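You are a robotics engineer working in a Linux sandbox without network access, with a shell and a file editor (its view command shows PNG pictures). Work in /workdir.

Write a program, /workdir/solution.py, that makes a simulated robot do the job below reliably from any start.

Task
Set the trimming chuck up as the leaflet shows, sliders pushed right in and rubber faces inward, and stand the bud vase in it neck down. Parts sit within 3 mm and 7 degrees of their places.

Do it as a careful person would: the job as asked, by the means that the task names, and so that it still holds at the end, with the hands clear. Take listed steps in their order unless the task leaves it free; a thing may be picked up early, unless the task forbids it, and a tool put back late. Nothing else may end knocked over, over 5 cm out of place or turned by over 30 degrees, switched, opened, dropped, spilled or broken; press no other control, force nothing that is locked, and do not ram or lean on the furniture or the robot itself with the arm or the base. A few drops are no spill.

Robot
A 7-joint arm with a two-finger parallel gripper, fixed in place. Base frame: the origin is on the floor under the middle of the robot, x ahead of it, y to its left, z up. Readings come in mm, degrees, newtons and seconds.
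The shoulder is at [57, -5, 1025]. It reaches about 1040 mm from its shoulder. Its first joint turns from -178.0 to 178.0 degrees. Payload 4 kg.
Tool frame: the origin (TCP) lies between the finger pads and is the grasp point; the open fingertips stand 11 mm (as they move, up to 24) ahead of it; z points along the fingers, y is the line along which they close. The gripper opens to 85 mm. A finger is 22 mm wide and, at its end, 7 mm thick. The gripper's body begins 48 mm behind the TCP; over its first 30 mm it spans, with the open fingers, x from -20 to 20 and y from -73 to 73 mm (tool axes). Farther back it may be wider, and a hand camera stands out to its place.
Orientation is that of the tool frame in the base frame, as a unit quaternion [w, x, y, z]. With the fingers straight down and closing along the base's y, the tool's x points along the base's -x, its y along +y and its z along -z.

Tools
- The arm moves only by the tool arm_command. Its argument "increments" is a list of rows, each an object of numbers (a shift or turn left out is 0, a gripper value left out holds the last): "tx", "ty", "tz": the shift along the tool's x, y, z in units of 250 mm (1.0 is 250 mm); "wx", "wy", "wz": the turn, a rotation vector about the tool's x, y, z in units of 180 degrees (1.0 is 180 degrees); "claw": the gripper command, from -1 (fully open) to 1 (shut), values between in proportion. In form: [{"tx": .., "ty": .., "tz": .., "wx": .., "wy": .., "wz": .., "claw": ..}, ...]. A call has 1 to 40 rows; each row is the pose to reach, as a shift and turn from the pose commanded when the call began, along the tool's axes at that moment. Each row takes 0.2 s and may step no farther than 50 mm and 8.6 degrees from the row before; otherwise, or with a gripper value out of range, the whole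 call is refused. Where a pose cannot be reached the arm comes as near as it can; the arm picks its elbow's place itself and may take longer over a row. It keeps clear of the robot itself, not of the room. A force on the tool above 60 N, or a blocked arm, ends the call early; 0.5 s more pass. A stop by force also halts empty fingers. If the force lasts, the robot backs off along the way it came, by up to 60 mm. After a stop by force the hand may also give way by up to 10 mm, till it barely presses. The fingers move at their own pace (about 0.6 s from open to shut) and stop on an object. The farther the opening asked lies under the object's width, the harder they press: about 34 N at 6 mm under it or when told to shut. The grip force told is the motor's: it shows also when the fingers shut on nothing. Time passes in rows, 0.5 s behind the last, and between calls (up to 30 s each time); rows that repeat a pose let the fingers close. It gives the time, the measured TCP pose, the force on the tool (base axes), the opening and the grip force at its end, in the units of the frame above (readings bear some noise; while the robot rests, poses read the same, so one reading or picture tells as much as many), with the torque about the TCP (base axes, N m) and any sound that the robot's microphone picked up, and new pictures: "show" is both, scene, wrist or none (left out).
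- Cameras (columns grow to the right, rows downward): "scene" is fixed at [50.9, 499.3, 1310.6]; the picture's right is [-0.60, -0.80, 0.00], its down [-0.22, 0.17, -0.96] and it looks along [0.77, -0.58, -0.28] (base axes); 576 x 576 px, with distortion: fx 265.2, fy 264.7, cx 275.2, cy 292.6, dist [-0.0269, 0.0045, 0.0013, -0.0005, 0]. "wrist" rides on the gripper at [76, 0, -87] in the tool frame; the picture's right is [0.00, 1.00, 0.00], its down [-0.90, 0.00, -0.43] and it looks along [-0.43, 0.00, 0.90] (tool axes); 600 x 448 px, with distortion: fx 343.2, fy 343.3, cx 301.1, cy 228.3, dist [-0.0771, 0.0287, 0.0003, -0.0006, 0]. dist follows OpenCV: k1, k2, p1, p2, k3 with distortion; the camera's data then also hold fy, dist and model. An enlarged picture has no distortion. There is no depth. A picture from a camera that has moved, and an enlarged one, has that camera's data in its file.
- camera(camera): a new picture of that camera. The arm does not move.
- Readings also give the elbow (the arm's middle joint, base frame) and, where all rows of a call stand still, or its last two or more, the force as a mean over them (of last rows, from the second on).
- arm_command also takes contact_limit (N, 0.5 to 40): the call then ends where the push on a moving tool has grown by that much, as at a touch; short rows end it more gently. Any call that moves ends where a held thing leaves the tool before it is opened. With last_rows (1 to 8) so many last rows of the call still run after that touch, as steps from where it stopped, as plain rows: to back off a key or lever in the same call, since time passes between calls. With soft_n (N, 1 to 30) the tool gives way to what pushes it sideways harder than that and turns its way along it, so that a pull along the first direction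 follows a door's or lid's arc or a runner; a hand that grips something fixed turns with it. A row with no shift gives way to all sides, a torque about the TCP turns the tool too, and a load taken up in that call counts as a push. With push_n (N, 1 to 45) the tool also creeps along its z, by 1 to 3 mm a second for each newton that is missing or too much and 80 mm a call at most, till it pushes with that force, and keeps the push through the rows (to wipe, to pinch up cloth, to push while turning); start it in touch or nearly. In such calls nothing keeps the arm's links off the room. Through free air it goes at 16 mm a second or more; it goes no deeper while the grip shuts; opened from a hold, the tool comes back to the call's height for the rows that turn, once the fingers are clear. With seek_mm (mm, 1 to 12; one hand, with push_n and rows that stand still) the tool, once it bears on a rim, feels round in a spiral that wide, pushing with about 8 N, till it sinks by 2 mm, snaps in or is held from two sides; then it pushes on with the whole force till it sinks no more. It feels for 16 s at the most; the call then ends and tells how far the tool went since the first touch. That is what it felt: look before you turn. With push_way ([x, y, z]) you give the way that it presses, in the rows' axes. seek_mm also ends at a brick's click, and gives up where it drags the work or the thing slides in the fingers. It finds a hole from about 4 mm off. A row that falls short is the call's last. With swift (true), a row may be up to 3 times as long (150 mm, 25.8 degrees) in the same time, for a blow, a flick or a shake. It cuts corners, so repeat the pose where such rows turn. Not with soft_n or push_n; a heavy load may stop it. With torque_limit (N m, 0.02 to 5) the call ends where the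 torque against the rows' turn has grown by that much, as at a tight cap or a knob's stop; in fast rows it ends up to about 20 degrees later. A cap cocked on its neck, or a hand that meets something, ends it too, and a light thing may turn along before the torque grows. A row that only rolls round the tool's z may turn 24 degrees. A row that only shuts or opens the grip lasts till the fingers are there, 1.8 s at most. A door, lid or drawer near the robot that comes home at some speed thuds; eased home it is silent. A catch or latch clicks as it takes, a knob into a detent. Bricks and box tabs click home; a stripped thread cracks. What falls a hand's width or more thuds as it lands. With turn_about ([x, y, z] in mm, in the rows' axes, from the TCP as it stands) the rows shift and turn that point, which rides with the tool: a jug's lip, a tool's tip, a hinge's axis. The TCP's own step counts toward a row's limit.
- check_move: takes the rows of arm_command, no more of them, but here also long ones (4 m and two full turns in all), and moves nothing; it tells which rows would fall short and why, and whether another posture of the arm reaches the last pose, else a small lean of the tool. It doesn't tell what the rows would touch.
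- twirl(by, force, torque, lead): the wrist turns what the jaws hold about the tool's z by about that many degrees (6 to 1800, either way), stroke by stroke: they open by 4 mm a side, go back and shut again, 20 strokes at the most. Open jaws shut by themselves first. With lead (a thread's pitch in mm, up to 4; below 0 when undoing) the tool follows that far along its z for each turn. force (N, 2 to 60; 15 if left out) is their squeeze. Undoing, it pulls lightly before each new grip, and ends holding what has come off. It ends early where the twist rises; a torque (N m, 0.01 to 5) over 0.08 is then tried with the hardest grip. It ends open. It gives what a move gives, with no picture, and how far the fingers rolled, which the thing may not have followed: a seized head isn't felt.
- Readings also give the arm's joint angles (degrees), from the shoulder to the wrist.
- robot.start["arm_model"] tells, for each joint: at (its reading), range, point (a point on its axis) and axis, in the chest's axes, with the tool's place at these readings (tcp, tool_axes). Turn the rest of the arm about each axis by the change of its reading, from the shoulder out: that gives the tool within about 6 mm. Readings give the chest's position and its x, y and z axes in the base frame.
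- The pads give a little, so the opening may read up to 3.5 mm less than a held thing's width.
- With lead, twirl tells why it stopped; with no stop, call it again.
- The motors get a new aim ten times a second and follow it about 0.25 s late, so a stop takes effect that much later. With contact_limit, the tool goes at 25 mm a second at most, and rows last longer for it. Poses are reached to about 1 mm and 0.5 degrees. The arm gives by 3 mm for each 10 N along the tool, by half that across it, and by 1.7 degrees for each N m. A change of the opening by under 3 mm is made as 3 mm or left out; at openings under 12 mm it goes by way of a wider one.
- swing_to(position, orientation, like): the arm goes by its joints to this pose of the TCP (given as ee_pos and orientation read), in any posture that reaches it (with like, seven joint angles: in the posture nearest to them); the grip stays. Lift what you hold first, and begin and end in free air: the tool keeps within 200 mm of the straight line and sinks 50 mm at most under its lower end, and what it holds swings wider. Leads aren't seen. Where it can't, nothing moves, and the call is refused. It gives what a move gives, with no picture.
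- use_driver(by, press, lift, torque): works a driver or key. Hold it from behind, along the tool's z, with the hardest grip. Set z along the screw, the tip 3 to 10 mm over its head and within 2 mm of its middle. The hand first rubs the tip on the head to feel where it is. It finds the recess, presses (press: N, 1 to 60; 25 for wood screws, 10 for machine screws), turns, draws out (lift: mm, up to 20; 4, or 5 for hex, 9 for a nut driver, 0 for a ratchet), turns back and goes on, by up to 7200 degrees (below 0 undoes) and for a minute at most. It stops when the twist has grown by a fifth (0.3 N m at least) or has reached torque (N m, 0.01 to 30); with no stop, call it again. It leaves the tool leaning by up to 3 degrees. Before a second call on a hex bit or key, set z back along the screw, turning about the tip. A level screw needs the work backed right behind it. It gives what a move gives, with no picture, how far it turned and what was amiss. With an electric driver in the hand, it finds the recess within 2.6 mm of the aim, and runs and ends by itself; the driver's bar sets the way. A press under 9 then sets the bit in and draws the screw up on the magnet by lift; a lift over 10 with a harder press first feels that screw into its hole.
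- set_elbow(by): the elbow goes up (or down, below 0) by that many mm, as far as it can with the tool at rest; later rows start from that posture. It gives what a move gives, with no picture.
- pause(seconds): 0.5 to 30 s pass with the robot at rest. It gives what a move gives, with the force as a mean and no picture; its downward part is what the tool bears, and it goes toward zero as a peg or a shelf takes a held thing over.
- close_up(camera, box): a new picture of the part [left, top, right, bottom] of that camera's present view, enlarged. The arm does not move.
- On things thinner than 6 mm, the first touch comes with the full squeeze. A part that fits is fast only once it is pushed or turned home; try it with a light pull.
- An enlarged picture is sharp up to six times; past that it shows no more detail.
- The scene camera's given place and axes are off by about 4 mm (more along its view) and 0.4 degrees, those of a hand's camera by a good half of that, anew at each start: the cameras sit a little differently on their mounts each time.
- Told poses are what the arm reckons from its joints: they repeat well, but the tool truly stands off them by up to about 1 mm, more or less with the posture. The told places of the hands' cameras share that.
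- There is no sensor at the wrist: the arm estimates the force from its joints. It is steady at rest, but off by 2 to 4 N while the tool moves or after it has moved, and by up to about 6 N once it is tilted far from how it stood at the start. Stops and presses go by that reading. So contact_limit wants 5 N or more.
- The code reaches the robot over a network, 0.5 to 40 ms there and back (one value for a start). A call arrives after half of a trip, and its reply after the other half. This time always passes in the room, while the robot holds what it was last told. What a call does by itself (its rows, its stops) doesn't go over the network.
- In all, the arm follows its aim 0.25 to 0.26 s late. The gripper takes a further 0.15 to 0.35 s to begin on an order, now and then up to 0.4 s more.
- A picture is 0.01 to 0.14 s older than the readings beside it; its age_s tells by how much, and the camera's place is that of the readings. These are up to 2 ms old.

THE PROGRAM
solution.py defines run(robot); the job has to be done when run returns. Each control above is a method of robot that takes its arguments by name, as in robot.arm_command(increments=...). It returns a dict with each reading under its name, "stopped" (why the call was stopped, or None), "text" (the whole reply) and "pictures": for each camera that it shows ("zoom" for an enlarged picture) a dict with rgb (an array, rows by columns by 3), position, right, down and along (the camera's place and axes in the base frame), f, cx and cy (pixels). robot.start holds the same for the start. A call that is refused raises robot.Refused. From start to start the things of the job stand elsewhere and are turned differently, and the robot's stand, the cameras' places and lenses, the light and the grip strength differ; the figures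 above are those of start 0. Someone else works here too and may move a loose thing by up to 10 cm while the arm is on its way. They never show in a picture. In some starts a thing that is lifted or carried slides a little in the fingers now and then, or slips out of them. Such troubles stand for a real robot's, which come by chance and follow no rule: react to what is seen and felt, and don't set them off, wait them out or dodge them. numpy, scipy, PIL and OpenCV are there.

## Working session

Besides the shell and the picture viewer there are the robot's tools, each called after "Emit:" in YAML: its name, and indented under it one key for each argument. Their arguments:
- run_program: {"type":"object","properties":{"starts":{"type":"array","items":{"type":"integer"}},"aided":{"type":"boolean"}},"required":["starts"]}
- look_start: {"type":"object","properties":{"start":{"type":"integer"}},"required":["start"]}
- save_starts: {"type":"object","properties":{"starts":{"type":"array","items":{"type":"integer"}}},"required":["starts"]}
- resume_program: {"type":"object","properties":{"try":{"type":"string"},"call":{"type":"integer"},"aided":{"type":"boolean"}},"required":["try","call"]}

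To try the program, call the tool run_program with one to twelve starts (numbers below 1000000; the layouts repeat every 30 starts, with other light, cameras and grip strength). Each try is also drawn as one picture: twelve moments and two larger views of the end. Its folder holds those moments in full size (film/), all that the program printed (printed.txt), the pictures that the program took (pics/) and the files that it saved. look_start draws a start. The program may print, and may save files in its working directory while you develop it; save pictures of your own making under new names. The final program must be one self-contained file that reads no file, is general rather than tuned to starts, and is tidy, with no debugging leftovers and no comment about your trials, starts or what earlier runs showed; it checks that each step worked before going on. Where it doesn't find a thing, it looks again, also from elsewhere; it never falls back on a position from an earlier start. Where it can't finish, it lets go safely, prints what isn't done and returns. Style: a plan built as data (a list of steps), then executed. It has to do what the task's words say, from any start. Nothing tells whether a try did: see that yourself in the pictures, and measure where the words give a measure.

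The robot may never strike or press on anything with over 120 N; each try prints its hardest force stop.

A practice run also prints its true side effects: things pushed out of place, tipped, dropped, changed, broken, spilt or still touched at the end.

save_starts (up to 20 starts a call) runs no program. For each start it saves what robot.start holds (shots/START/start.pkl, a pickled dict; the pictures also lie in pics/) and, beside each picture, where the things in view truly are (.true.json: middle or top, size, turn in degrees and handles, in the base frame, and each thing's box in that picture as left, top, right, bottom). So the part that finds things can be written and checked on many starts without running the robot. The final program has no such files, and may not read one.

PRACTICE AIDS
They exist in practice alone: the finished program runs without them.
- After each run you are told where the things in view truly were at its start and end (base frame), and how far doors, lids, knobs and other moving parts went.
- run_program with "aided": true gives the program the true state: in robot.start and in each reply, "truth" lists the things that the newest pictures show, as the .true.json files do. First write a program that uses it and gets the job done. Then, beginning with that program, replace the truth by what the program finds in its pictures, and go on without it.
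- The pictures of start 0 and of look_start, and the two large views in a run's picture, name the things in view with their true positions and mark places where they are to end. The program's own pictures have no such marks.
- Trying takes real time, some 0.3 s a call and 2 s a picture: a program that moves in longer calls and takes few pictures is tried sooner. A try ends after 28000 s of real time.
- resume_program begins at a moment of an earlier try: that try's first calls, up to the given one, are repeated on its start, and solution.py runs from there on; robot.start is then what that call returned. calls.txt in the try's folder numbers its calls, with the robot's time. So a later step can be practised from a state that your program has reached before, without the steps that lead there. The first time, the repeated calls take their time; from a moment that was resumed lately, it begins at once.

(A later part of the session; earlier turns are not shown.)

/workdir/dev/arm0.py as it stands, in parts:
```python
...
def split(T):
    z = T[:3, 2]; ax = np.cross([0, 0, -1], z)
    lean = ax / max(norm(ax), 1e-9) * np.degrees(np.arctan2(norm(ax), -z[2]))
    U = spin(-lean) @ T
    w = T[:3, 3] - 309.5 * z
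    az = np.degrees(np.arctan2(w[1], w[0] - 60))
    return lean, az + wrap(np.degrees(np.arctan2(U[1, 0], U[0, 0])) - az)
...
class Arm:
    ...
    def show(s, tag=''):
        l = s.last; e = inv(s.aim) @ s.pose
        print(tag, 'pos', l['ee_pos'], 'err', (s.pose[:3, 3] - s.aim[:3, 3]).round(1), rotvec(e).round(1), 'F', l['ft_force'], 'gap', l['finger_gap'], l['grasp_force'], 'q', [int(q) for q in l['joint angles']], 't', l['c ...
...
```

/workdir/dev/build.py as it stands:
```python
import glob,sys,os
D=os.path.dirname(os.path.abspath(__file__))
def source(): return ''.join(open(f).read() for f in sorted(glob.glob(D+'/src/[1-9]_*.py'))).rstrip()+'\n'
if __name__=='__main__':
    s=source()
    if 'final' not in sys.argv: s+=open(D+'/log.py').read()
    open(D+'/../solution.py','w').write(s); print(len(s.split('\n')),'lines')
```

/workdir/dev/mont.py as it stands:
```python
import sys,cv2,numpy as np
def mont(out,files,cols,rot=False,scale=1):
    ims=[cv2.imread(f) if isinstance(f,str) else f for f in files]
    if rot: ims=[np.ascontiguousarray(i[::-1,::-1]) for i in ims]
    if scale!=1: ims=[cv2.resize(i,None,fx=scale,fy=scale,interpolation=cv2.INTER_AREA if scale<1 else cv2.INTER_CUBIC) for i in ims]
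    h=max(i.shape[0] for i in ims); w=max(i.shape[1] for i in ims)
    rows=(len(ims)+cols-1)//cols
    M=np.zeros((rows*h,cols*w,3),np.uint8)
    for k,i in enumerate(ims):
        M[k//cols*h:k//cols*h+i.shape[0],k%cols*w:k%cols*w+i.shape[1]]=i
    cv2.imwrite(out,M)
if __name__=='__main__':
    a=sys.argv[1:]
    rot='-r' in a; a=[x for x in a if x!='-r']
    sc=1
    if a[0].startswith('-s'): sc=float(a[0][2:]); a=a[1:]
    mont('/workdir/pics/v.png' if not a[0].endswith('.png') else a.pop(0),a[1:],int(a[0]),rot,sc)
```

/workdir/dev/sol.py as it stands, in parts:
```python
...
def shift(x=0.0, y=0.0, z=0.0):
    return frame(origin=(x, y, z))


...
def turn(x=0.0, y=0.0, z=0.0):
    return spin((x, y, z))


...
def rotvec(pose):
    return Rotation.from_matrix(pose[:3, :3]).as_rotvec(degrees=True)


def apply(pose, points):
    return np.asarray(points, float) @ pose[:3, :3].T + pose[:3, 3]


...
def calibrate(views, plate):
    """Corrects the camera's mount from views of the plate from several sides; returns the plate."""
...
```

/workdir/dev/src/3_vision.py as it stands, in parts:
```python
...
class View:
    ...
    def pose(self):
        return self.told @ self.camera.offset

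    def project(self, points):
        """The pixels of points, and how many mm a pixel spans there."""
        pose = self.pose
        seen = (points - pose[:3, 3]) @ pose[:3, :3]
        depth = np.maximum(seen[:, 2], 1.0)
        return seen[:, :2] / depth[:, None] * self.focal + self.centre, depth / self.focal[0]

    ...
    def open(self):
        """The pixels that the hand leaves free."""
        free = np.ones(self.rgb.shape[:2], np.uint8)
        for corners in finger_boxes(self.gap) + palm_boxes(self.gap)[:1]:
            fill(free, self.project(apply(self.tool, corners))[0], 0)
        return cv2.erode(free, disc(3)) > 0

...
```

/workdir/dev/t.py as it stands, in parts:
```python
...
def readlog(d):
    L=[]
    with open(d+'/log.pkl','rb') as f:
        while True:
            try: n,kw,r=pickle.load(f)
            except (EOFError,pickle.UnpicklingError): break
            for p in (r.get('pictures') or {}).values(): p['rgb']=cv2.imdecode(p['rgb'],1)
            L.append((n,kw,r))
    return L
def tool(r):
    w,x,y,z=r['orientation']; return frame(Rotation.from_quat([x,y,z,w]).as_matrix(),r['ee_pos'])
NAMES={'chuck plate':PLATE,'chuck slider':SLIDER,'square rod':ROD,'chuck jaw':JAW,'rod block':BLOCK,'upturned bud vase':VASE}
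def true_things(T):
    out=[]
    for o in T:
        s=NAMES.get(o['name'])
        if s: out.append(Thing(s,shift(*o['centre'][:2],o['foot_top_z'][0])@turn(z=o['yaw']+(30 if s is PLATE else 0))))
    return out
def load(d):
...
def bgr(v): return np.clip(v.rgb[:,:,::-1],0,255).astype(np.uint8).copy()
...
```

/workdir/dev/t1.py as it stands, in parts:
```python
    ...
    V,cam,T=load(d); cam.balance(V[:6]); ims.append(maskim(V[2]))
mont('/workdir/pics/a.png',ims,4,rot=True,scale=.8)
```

```bash
cd /workdir; cat runs/015_start0/trace.txt
```

```text
 22 inspect vase 0 0.10 [2.0 -4.8 1.2]
 22 inspect jaw 0 0.06 [3.0 -1.6 -1.7]
 22 inspect jaw 1 0.09 [-1.1 0.2 1.4]
 22 inspect jaw 2 0.09 [2.8 -0.2 0.5]
 22 inspect rod 0 0.21 [-1.7 -0.8 1.3]
 22 inspect rod 1 0.26 [-0.9 0.1 1.3]
 22 inspect rod 2 0.20 [0.3 1.6 1.6]
 22 inspect slider 0 0.07 [53.5 -0.1 0.1]
 22 inspect slider 1 0.11 [-0.6 0.4 -0.5]
 22 inspect slider 2 0.09 [0.0 -0.2 0.3]
 22 STEP slider 0
 22 choose slider [627.4 278.5 759.0] cost 0.73 0.37 width 20 lean 15.00 park None
 25 look slider 0.84 [627.2 278.2 759.1] -0.90
 28 gripped 19.90 [0.2 0.1 0.3]
 31 plate 0.69 [0.3 -0.3 0.0] 0.15
 32 hold slider True 0.82 [-0.5 1.5 -0.3] [-0.2 0.2 0.2]
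 32 hold slider False 0.84 [0.2 1.6 -1.5] [-0.2 -0.1 0.2]
 33 over [-0.2 -0.3]
 34 lowered False [0.1 0.3 -0.0]
 37 plate 0.67 [0.1 0.2 0.2] 0.01
 38 hold slider True 0.85 [0.4 -0.2 -0.2] [-0.3 -0.0 0.0]
 38 hold slider False 0.84 [0.6 -0.2 -0.6] [-0.3 -0.1 0.0]
 39 over [-0.4 0.1]
 40 lowered False [-0.3 0.1 0.1]
 43 plate 0.71 [-0.1 -0.2 -0.0] -0.01
 44 hold slider True 0.84 [0.1 0.1 -0.2] [-0.1 -0.1 0.0]
 44 hold slider False 0.84 [0.3 0.1 -0.5] [-0.1 -0.2 -0.0]
 45 over [0.1 0.3]
 46 lowered False [0.4 -0.2 -0.1]
 49 plate 0.70 [-0.1 0.3 -0.1] -0.03
 50 hold slider True 0.85 [0.4 -0.3 -0.1] [-0.0 -0.0 -0.1]
 50 hold slider False 0.85 [0.5 -0.3 -0.4] [-0.0 -0.1 -0.1]
 51 over [0.1 0.2]
 52 lowered True [-0.4 -0.0 0.5]
 54 pushed -0.12
 58 plate 0.88 [-0.2 -0.4 -0.8] 0.02
 58 confirm slider 0 0.74 [0.4 -0.6 0.1] [0.0 -0.0 -0.2]
 58 STEP slider 2
 58 choose slider [649.6 336.0 759.0] cost 0.73 0.38 width 20 lean 15.00 park None
 61 look slider 0.86 [648.8 335.6 759.2] -35.83
 64 gripped 19.90 [0.3 -0.7 -0.3]
 67 plate 0.64 [-2.1 1.0 0.1] 0.62
 68 hold slider True 0.88 [-0.0 0.3 -0.4] [0.1 0.3 0.0]
 68 hold slider False 0.87 [0.3 0.4 -0.9] [0.1 0.3 0.0]
 69 over [0.6 0.1]
 70 lowered True [-0.2 0.4 1.0]
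 72 pushed 0.97
 76 plate 0.67 [1.3 0.2 -0.2] -0.91
 76 confirm slider 2 0.68 [0.5 -0.5 0.2] [0.0 -0.2 -0.0]
 76 STEP slider 1
 76 choose slider [801.5 268.6 759.0] cost 3.02 1.31 width 32 lean 45.00 park None
 79 look slider 0.89 [800.4 268.8 759.0] -127.75
 82 gripped 31.90 [-0.3 -0.0 0.2]
 85 plate 0.83 [0.8 -1.1 -0.7] 0.38
 86 hold slider False 0.87 [-0.4 1.4 -0.3] [0.0 -0.1 0.1]
 86 hold slider True 0.92 [0.7 1.4 -1.7] [0.1 0.1 0.2]
 87 over [0.2 0.1]
 88 lowered True [0.4 0.2 1.2]
 90 pushed -0.05
 94 plate 0.92 [-0.2 -0.1 0.1] -0.07
 94 confirm slider 1 0.68 [-0.0 -0.0 0.0] [-0.1 -0.0 -0.1]
 94 STEP rod 0
 94 choose rod [592.0 -169.5 782.0] cost 0.38 0.37 width 10 lean 15.00 park None
 97 look rod 0.92 [591.4 -169.6 782.0] -79.53
100 gripped 10.00 [-0.4 0.1 -0.4]
103 plate 0.81 [-0.7 -0.0 -0.1] -0.10
104 hold rod True 0.99 [-0.4 0.2 0.0] [0.1 0.1 0.0]
104 hold rod False 0.96 [1.0 0.3 -2.0] [0.1 -2.0 0.1]
105 over [-0.0 0.3]
106 lowered True [-0.6 0.0 1.5]
109 plate 0.83 [-0.2 -0.5 0.1] 0.06
109 confirm rod 0 0.81 [-1.5 -1.9 0.3] [0.0 1.4 -0.3]
109 STEP rod 2
109 choose rod [585.6 -134.0 782.0] cost 0.00 0.30 width 10 lean 0.00 park None
112 look rod 0.94 [584.6 -134.3 782.0] -79.75
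115 gripped 10.00 [-0.2 -0.0 -0.5]
118 plate 0.86 [0.3 0.6 1.1] -0.17
119 hold rod False 0.90 [0.5 0.2 0.1] [0.0 0.3 0.0]
119 hold rod True 1.00 [0.4 0.3 4.2] [0.0 6.5 -0.0]
121 plate 0.87 [0.9 0.7 -0.0] 0.03
122 hold rod True 0.94 [-0.8 1.0 -0.1] [-0.0 0.4 0.0]
122 hold rod False 0.92 [-2.9 1.1 3.6] [-0.2 -12.2 0.1]
123 over [-0.1 -0.1]
124 lowered True [-0.1 -0.0 15.5]
127 plate 0.88 [0.2 -0.1 -0.0] -0.03
128 hold rod True 0.93 [-0.3 0.1 0.1] [-0.0 -0.2 -0.0]
128 hold rod False 0.96 [-0.9 0.1 1.3] [-0.0 0.1 -0.0]
129 over [0.2 -0.2]
130 lowered True [-0.1 -0.6 15.8]
133 plate 0.88 [-0.1 0.0 0.0] 0.00
134 hold rod True 0.96 [-0.7 0.1 0.0] [-0.0 -0.2 -0.0]
134 hold rod False 0.96 [-1.1 0.1 0.8] [-0.0 -0.1 -0.0]
135 over [0.6 -0.5]
136 lowered True [0.0 -0.4 15.5]
139 plate 0.88 [0.0 0.1 0.2] 0.02
140 hold rod True 0.98 [-0.3 -0.2 0.1] [-0.0 -0.5 -0.0]
140 hold rod False 1.00 [-1.1 -0.2 -1.9] [-0.0 -5.4 -0.0]
141 over [-0.1 0.0]
142 lowered True [-0.7 0.2 13.2]
145 plate 0.89 [-0.1 0.0 -0.2] 0.02
146 hold rod False 0.93 [0.1 0.1 0.0] [-0.1 -0.2 -0.0]
146 hold rod True 1.00 [-0.5 0.1 -0.2] [-0.1 -1.7 -0.0]
147 over [-0.2 -0.2]
148 lowered False [-0.1 0.4 -3.4]
151 plate 0.84 [0.1 -0.1 -0.0] -0.02
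152 hold rod False 0.94 [-0.2 0.1 0.0] [-0.1 -0.1 -0.0]
152 hold rod True 1.00 [-1.1 0.1 -0.0] [-0.1 -1.6 -0.0]
153 over [0.2 -0.4]
154 lowered True [0.2 0.4 16.7]
157 plate 0.88 [-0.3 -0.0 -0.0] -0.00
158 hold rod True 1.00 [-0.5 -0.3 0.1] [0.0 -0.5 -0.0]
158 hold rod False 0.99 [0.5 -0.3 0.3] [-0.0 1.3 -0.0]
159 over [0.1 0.7]
160 lowered True [0.8 -0.2 16.6]
163 plate 0.87 [0.2 0.2 0.1] 0.02
164 hold rod True 1.00 [0.5 0.1 -0.1] [-0.0 0.4 -0.0]
164 hold rod False 1.00 [1.8 0.2 -7.7] [-0.1 -9.7 0.0]
165 over [-0.0 0.0]
166 lowered True [-0.0 0.3 16.4]
167 TROUBLE the rod does not go into its place
170 hold rod True 1.00 [0.1 0.2 0.1] [0.3 -0.4 -0.0]
170 hold rod False 1.00 [0.1 0.2 -0.0] [0.3 -0.7 -0.0]
171 over [0.2 -0.5]
172 lowered False [0.7 0.0 -3.7]
```

View /workdir/runs/015_start0/film.png

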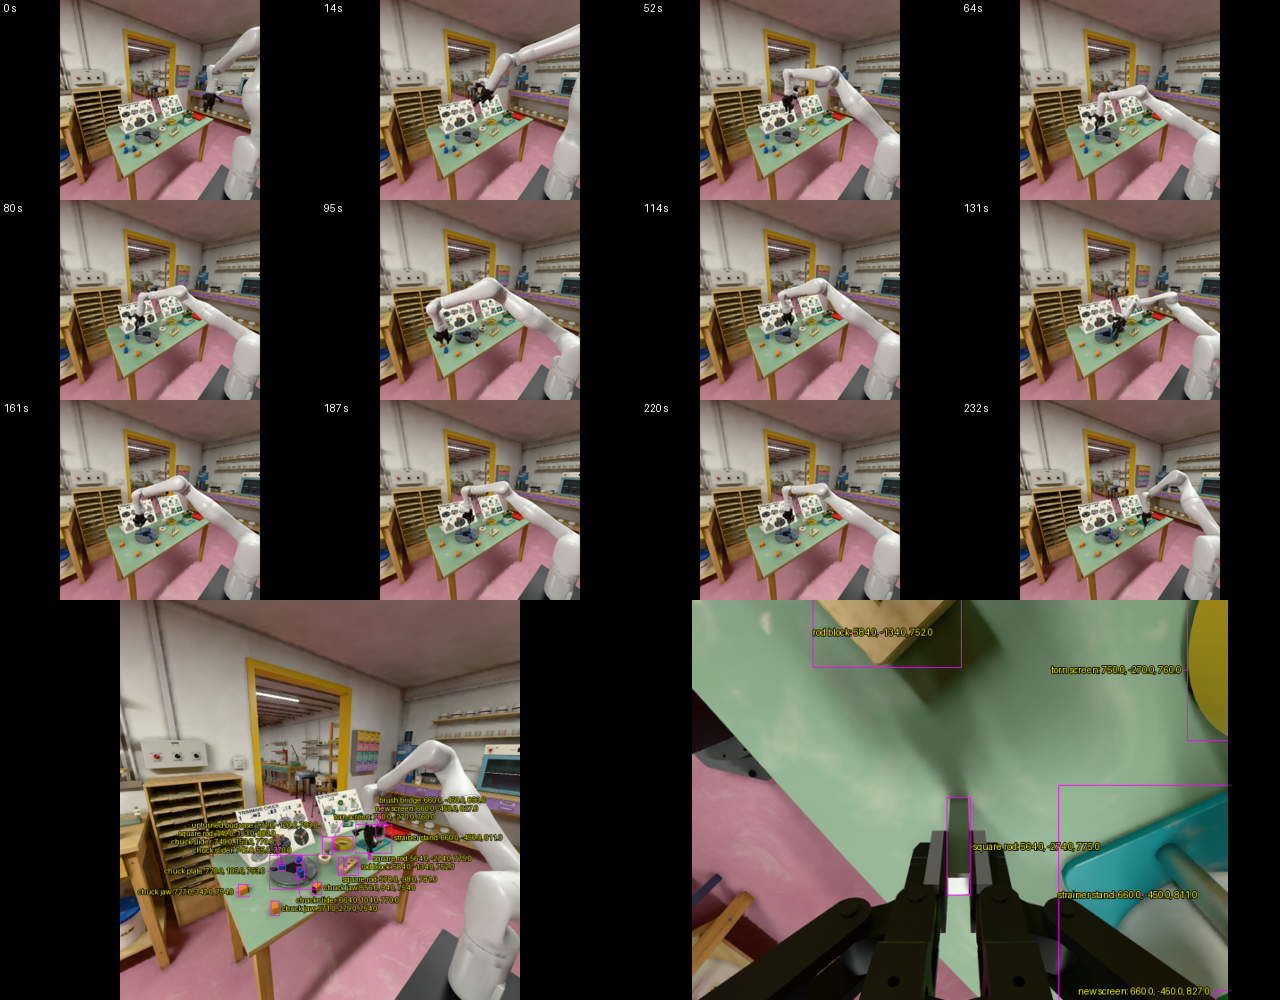

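```bash
cd /workdir/dev; cat > show.py <<'EOF'
from t import *
# show.py run scale cols calls...
d=glob.glob('/workdir/runs/'+sys.argv[1]+'*')[0]; sc=float(sys.argv[2]); cols=int(sys.argv[3]); L=readlog(d); ims=[]
for c in map(int,sys.argv[4:]):
    p=list(L[c][2]['pictures'].values())[0]; im=cv2.resize(p['rgb'][:,:,::-1].copy(),None,fx=sc,fy=sc,interpolation=cv2.INTER_AREA)
    im=cv2.resize(im,(int(600*sc),int(448*sc))); cv2.putText(im,str(c),(4,16),0,.5,(0,0,255),2); ims.append(im)
while len(ims)%cols: ims.append(ims[0]*0)
cv2.imwrite('/workdir/pics/a.png',np.vstack([np.hstack(ims[i:i+cols]) for i in range(0,len(ims),cols)]))
EOF
python3 show.py 015_start0 0.66 3 103 104 109 118 119 122 32 67 86
python3 - <<'EOF'
from t import *
L=readlog('/workdir/runs/015_start0')
for c in (33,34,35,52,104,119): print(c,L[c][0],{k:v for k,v in L[c][1].items() if k!='increments'},L[c][2]['text'][:500], [p['rgb'].shape for p in (L[c][2].get('pictures') or {}).values()])
for c in (104,119,122,128,134): print(c,[(o['name'],o['centre'],o.get('yaw'),o.get('tilt')) for o in L[c][2]['truth']])
print(L[119][2]['truth'][0])
EOF
```

```text
33 arm_command {} clock: 65.9
ee_pos: [766.3, 185.6, 829.2]
orientation: [-0.065, 0.858, 0.497, 0.112]
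ft_force: [1.7, 0.4, 0.9]
moment: [0.04, 0.34, 0.0]
finger_gap: 19.9
grasp_force: 33.4
joint angles: [-1.2, 67.7, -38.6, 42.1, 26.6, 66.5, 38.8]
elbow: [447.0, -15.2, 1188.2]
joints allow a turn about the tool's z of: [230.0, -140.0]
chest position: [-0.1, -0.3, 1024.7]
chest axes: [[1.0, 0.0, 0.0], [0.0, 1.0, 0.0], [0.0, 0.0, 1.0]] []
34 arm_command {'contact_limit': 7} clock: 67.8
ee_pos: [766.6, 186.2, 799.6]
orientation: [-0.066, 0.858, 0.497, 0.112]
ft_force: [0.0, 0.4, 5.7]
moment: [-0.01, 0.44, 0.24]
finger_gap: 19.9
grasp_force: 33.3
joint angles: [-1.3, 69.5, -37.9, 43.6, 26.8, 63.2, 38.9]
elbow: [453.1, -16.0, 1176.1]
joints allow a turn about the tool's z of: [240.0, -140.0]
chest position: [-0.2, -0.3, 1024.7]
chest axes: [[1.0, 0.0, 0.0002], [0.0, 1.0, 0.0], [-0.0002, 0.0, 1.0]] []
35 arm_command {} clock: 68.7
ee_pos: [766.9, 186.2, 834.2]
orientation: [-0.065, 0.858, 0.497, 0.112]
ft_force: [-0.4, 0.5, -0.8]
moment: [-0.1, 0.04, -0.03]
finger_gap: 19.9
grasp_force: 33.6
joint angles: [-0.8, 67.3, -38.1, 41.6, 26.0, 67.1, 39.1]
elbow: [447.0, -11.9, 1191.0]
joints allow a turn about the tool's z of: [230.0, -140.0]
chest position: [-0.1, -0.3, 1024.7]
chest axes: [[1.0, 0.0, 0.0], [0.0, 1.0, 0.0], [0.0, 0.0, 1.0]] []
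52 arm_command {'contact_limit': 7} clock: 83.7
ee_pos: [767.0, 184.8, 799.5]
orientation: [-0.068, 0.859, 0.496, 0.11]
ft_force: [0.1, -0.6, 0.7]
moment: [0.09, 0.23, -0.02]
finger_gap: 19.9
grasp_force: 33.8
joint angles: [-1.3, 69.8, -37.7, 42.8, 26.3, 63.9, 39.5]
elbow: [452.9, -16.0, 1174.1]
joints allow a turn about the tool's z of: [240.0, -140.0]
chest position: [-0.1, -0.3, 1024.7]
chest axes: [[1.0, 0.0, 0.0], [0.0, 1.0, 0.0], [0.0, 0.0, 1.0]]
stopped in row 1: the force on the tool changed by as much as was asked; the c []
104 close_up {'camera': 'wrist', 'box': [230, 235, 361, 332]} 4.54 times; it has an f, cx and cy of its own [(447, 600, 3)]
119 close_up {'camera': 'wrist', 'box': [205, 207, 386, 342]} 3.27 times; it has an f, cx and cy of its own [(447, 600, 3)]
104 [('chuck plate', [720.0, 105.0, 753.0], -90.0, 0), ('chuck slider', [748.0, 56.0, 770.0], 120.0, 0), ('square rod', [578.0, -98.0, 781.0], -80.0, 0), ('chuck jaw', [571.0, 279.0, 754.0], 166.0, 0), ('chuck slider', [749.0, 153.0, 770.0], 60.0, 0), ('square rod', [585.0, -134.0, 781.0], -80.0, 0), ('chuck jaw', [727.0, 342.0, 754.0], 91.0, 0), ('chuck slider', [664.0, 104.0, 770.0], -180.0, 0), ('square rod', [750.0, 153.0, 836.0], -30.0, 0), ('chuck jaw', [556.0, 94.0, 754.0], -78.0, 0), ('upturned bud vase', [731.0, -120.0, 793.0], -54.0, 0), ('leaflet', [971.0, 56.0, 873.0], -87.0, 0), ('bisque collar', [696.0, -73.0, 755.0], -85.0, 0), ('rod block', [585.0, -134.0, 752.0], -80.0, 0), ('torn screen', [750.0, -270.0, 760.0], -90.0, 0)]
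119 [('chuck plate', [720.0, 105.0, 753.0], -90.0, 0), ('chuck slider', [748.0, 56.0, 770.0], 120.0, 0), ('square rod', [578.0, -98.0, 781.0], -80.0, 0), ('chuck jaw', [571.0, 279.0, 754.0], 166.0, 0), ('chuck slider', [749.0, 153.0, 770.0], 60.0, 0), ('square rod', [748.0, 54.0, 835.0], -60.0, 0), ('chuck jaw', [727.0, 342.0, 754.0], 91.0, 0), ('chuck slider', [664.0, 104.0, 770.0], -180.0, 0), ('square rod', [749.0, 153.0, 803.0], -30.0, 0), ('chuck jaw', [556.0, 94.0, 754.0], -78.0, 0), ('upturned bud vase', [731.0, -120.0, 793.0], -54.0, 0), ('bisque collar', [696.0, -73.0, 755.0], -85.0, 0), ('leaflet', [971.0, 56.0, 873.0], -87.0, 0), ('rod block', [584.0, -134.0, 752.0], -80.0, 0), ('torn screen', [750.0, -270.0, 760.0], -90.0, 0), ('red thumb nut', [660.0, -365.0, 876.0], -90.0, 0)]
122 [('chuck plate', [720.0, 105.0, 753.0], -90.0, 0), ('chuck slider', [748.0, 56.0, 770.0], 120.0, 0), ('square rod', [578.0, -98.0, 781.0], -80.0, 0), ('chuck jaw', [571.0, 279.0, 754.0], 166.0, 0), ('chuck slider', [749.0, 153.0, 770.0], 60.0, 0), ('square rod', [748.0, 54.0, 841.0], 120.0, 6), ('chuck jaw', [727.0, 342.0, 754.0], 91.0, 0), ('chuck slider', [664.0, 104.0, 770.0], -180.0, 0), ('square rod', [749.0, 153.0, 803.0], -30.0, 0), ('chuck jaw', [556.0, 94.0, 754.0], -78.0, 0), ('upturned bud vase', [731.0, -120.0, 793.0], -54.0, 0), ('bisque collar', [696.0, -73.0, 755.0], -85.0, 0), ('leaflet', [971.0, 56.0, 873.0], -87.0, 0), ('rod block', [584.0, -134.0, 752.0], -80.0, 0), ('torn screen', [750.0, -270.0, 760.0], -90.0, 0), ('red thumb nut', [660.0, -365.0, 876.0], -90.0, 0)]
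128 [('chuck plate', [720.0, 105.0, 753.0], -90.0, 0), ('chuck slider', [748.0, 56.0, 770.0], 120.0, 0), ('square rod', [578.0, -98.0, 781.0], -80.0, 0), ('chuck jaw', [571.0, 279.0, 754.0], 166.0, 0), ('chuck slider', [749.0, 153.0, 770.0], 60.0, 0), ('square rod', [748.0, 56.0, 841.0], 120.0, 7), ('chuck jaw', [727.0, 342.0, 754.0], 91.0, 0), ('chuck slider', [664.0, 104.0, 770.0], -180.0, 0), ('square rod', [749.0, 153.0, 803.0], -30.0, 0), ('chuck jaw', [556.0, 94.0, 754.0], -78.0, 0), ('upturned bud vase', [731.0, -120.0, 793.0], -54.0, 0), ('bisque collar', [696.0, -73.0, 755.0], -85.0, 0), ('leaflet', [971.0, 56.0, 873.0], -87.0, 0), ('rod block', [584.0, -134.0, 752.0], -80.0, 0), ('torn screen', [750.0, -270.0, 760.0], -90.0, 0), ('red thumb nut', [660.0, -365.0, 876.0], -90.0, 0)]
134 [('chuck plate', [720.0, 105.0, 753.0], -90.0, 0), ('chuck slider', [748.0, 56.0, 770.0], 120.0, 0), ('square rod', [578.0, -98.0, 781.0], -80.0, 0), ('chuck jaw', [571.0, 279.0, 754.0], 166.0, 0), ('chuck slider', [749.0, 153.0, 770.0], 60.0, 0), ('square rod', [748.0, 56.0, 841.0], 120.0, 7), ('chuck jaw', [727.0, 342.0, 754.0], 91.0, 0), ('chuck slider', [664.0, 104.0, 770.0], -180.0, 0), ('square rod', [749.0, 153.0, 803.0], -30.0, 0), ('chuck jaw', [556.0, 94.0, 754.0], -78.0, 0), ('upturned bud vase', [731.0, -120.0, 793.0], -54.0, 0), ('bisque collar', [696.0, -73.0, 755.0], -85.0, 0), ('leaflet', [971.0, 56.0, 873.0], -87.0, 0), ('rod block', [584.0, -134.0, 752.0], -80.0, 0), ('torn screen', [750.0, -270.0, 760.0], -90.0, 0), ('red thumb nut', [660.0, -365.0, 876.0], -90.0, 0)]
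{'name': 'chuck plate', 'centre': [720.0, 105.0, 753.0], 'size': [230.0, 230.0, 27.0], 'yaw': -90.0, 'tilt': 0, 'foot_top_z': [740.0, 767.0]}
```

View /workdir/pics/a.png

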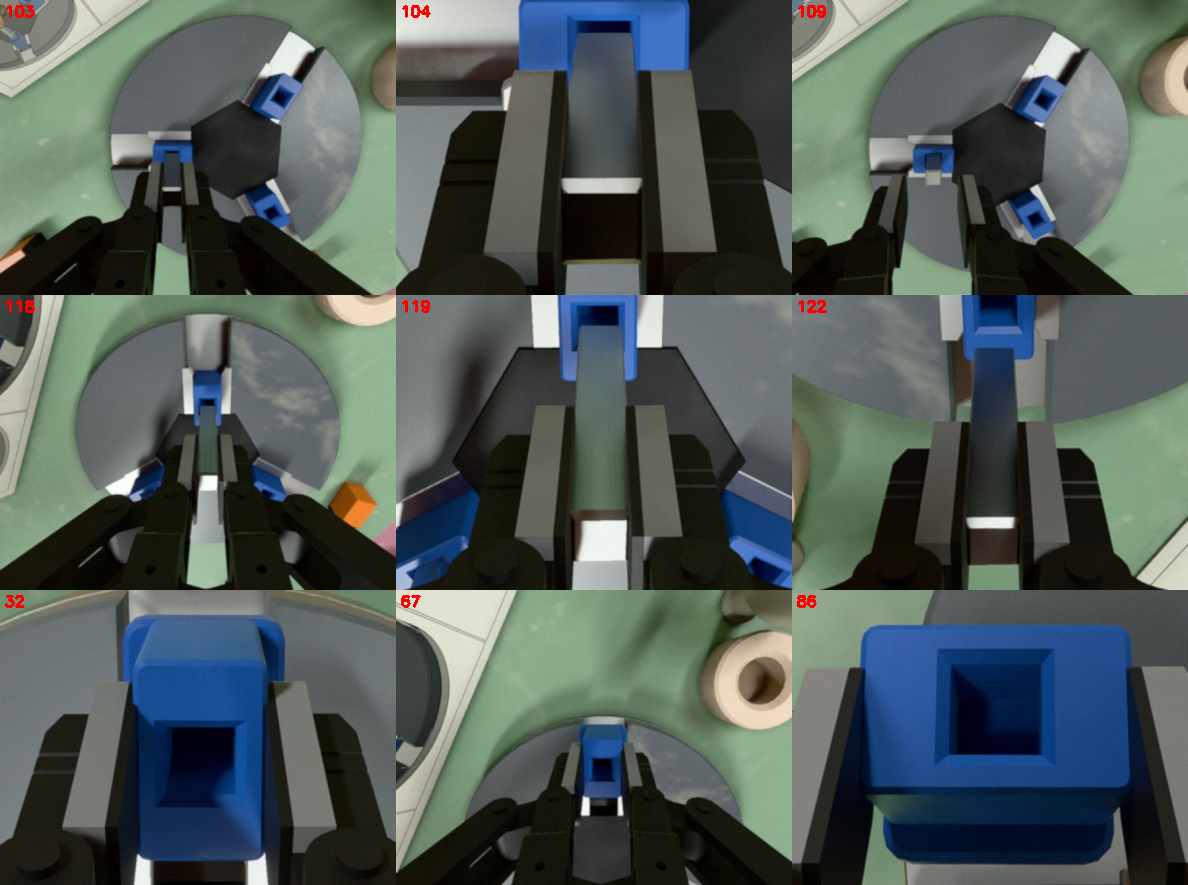

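```bash
cd /workdir/dev; python3 - <<'EOF'
from t import *
V,cam,T=load('/workdir/runs/015_start0'); v={x.call:x for x in V}
ims=[]
for c in (97,112,119,104):
    im=bgr(v[c]).astype(float); im=np.clip(255*(im/255)**0.6,0,255).astype(np.uint8); ims.append(cv2.resize(im,(600,448)))
cv2.imwrite('/workdir/pics/a.png',np.vstack([np.hstack(ims[:2]),np.hstack(ims[2:])]))
EOF
```

```text
(no output)
```

View /workdir/pics/a.png

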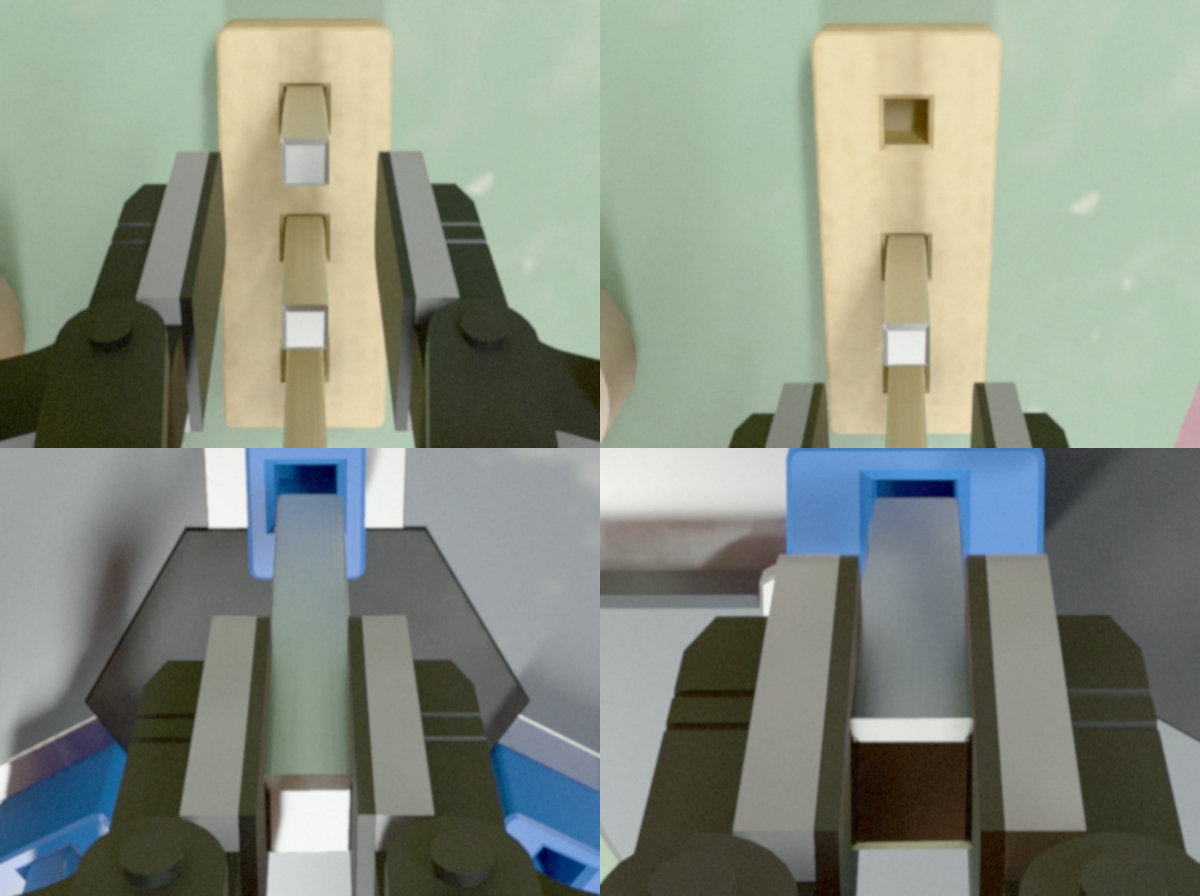

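```bash
cd /workdir/dev; python3 - <<'EOF'
from t import *
from scipy.optimize import least_squares
V,cam,T=load('/workdir/runs/015_start0'); v={x.call:x for x in V}
pl=true_things(T)[0]; print(pl.shape.name)
p=calibrate(V[:10],pl); print(cam.offset[:3,3],rotvec(cam.offset))
L=readlog('/workdir/runs/015_start0')
obs={119:(100+15,[46,327,342,403]),104:(100,[49,270,293,397])}
def pred(c,x):
    g,_=obs[c]; rodw=shift(*{100:(591.4,-169.6,746.6),115:(584.6,-134.3,746.6)}[g])@turn(z=-79.6)
    held=inv(tool(L[g][2]))@rodw; vv=v[c]; P=vv.tool@shift(x[2],0,x[3])@held
    eye=apply(inv(P),vv.pose[:3,3]); s=np.sign(eye[0]); ch,h=x[:2]
    return vv.project(apply(P,[(s*5,0,h),(s*5,0,70-h),(s*(5-ch),0,70),(-s*(5-ch),0,70)]))[0][:,1]
for c in obs: print(c,pred(c,[.7,2,0,0]),obs[c][1])
r=least_squares(lambda x:np.r_[np.concatenate([pred(c,[x[0],x[1],x[2+2*k],x[3+2*k]])-np.array(obs[c][1])+.5 for k,c in enumerate(obs)]),x[2:]*.5],[.7,2,0,0,0,0]); print(r.x,r.fun)
EOF
```

```text
plate
[ 2.08  1.25 -3.31] [ 0.05 -0.08  0.12]
119 [ 50.57 317.39 335.56 402.47] [46, 327, 342, 403]
104 [ 54.12 263.84 283.19 394.62] [49, 270, 293, 397]
[ 1.13  1.05  1.18 -1.87  2.31 -3.42] [ 0.53 -0.88  0.16  0.39  0.05  1.35 -0.61 -0.76  0.59 -0.93  1.16 -1.71]
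```

```bash
cd /workdir/dev; python3 - <<'EOF'
from t import *
L=readlog('/workdir/runs/015_start0')
for c in (52,53,54,55,56,57,70,71,72,73,88,89,90,91,106,107): print(c,L[c][0],L[c][2].get('ee_pos'),L[c][2].get('ft_force'),L[c][2].get('clock'),str(L[c][2]['stopped'])[:30])
print(L[52][2]['stopped'])
import re
lay={}
for l in open('/workdir/truth.txt'):
    if l.startswith('=='): k=int(l.split()[1]); lay[k]=[]
    else:
        m=re.match(r'\s+(.*?) (\[.*?\]) (\[.*?\]) (\S+)',l); lay[k].append((m[1],eval(m[2]),eval(m[3]),float(m[4])))
from collections import defaultdict
D=defaultdict(list)
for k,T in lay.items():
    for n,c,s,y in T:
        if n in NAMES: continue
        D[n,tuple(s)].append((round(min(norm(np.subtract(c,c2)[:2]) for n2,c2,_,_ in T if n2 in NAMES)),k))
for n in D: print(n,sorted(D[n])[:5],len(D[n]))
EOF
```

```text
52 arm_command [767.0, 184.8, 799.5] [0.1, -0.6, 0.7] 83.7 stopped in row 1: the force on
53 arm_command [767.5, 185.6, 799.8] [0.4, -0.8, -0.7] 84.6 None
54 arm_command [745.6, 148.5, 800.3] [5.1, 4.3, -2.3] 87.0 None
55 arm_command [746.0, 148.6, 800.4] [2.0, 3.3, -1.4] 87.9 None
56 arm_command [745.8, 147.9, 800.5] [0.8, 1.1, -0.8] 89.1 None
57 arm_command [745.5, 148.1, 855.4] [0.8, 1.2, 0.4] 90.0 None
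70 arm_command [766.8, 25.4, 799.3] [0.6, 0.2, 1.3] 107.9 stopped in row 1: the force on
71 arm_command [767.0, 25.4, 800.2] [0.5, 0.4, 0.0] 108.8 None
72 arm_command [745.4, 60.3, 800.3] [3.3, -2.6, -1.6] 111.1 None
73 arm_command [745.6, 60.2, 800.3] [0.7, -2.1, -0.4] 112.1 None
88 arm_command [622.1, 87.2, 794.9] [1.9, 1.0, 0.4] 135.2 stopped in row 1: the force on
89 arm_command [622.1, 87.0, 795.7] [2.4, 1.1, 0.2] 136.1 None
90 arm_command [664.0, 87.2, 795.6] [-2.0, 0.6, 0.1] 138.4 None
91 arm_command [663.8, 87.2, 795.3] [-1.1, 1.4, -0.3] 139.4 None
106 arm_command [745.5, 154.7, 838.5] [-0.2, 1.7, 0.8] 164.1 stopped in row 1: the force on
107 arm_command [745.5, 154.6, 838.4] [0.3, 1.4, 0.5] 165.2 None
stopped in row 1: the force on the tool changed by as much as was asked; the commanded pose now lies on the row's line, as far along as the tool got
('bisque collar', (68.0, 68.0, 30.0)) [(54, 11), (55, 20), (57, 27), (59, 2), (60, 4)] 12
('leaflet', (420.0, 193.0, 265.0)) [(215, 20), (232, 1), (237, 17)] 3
('torn screen', (115.0, 115.0, 40.0)) [(122, 16), (123, 20), (131, 8), (147, 11), (166, 24)] 7
('strainer stand', (210.0, 130.0, 142.0)) [(307, 5), (310, 26), (377, 21)] 3
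```

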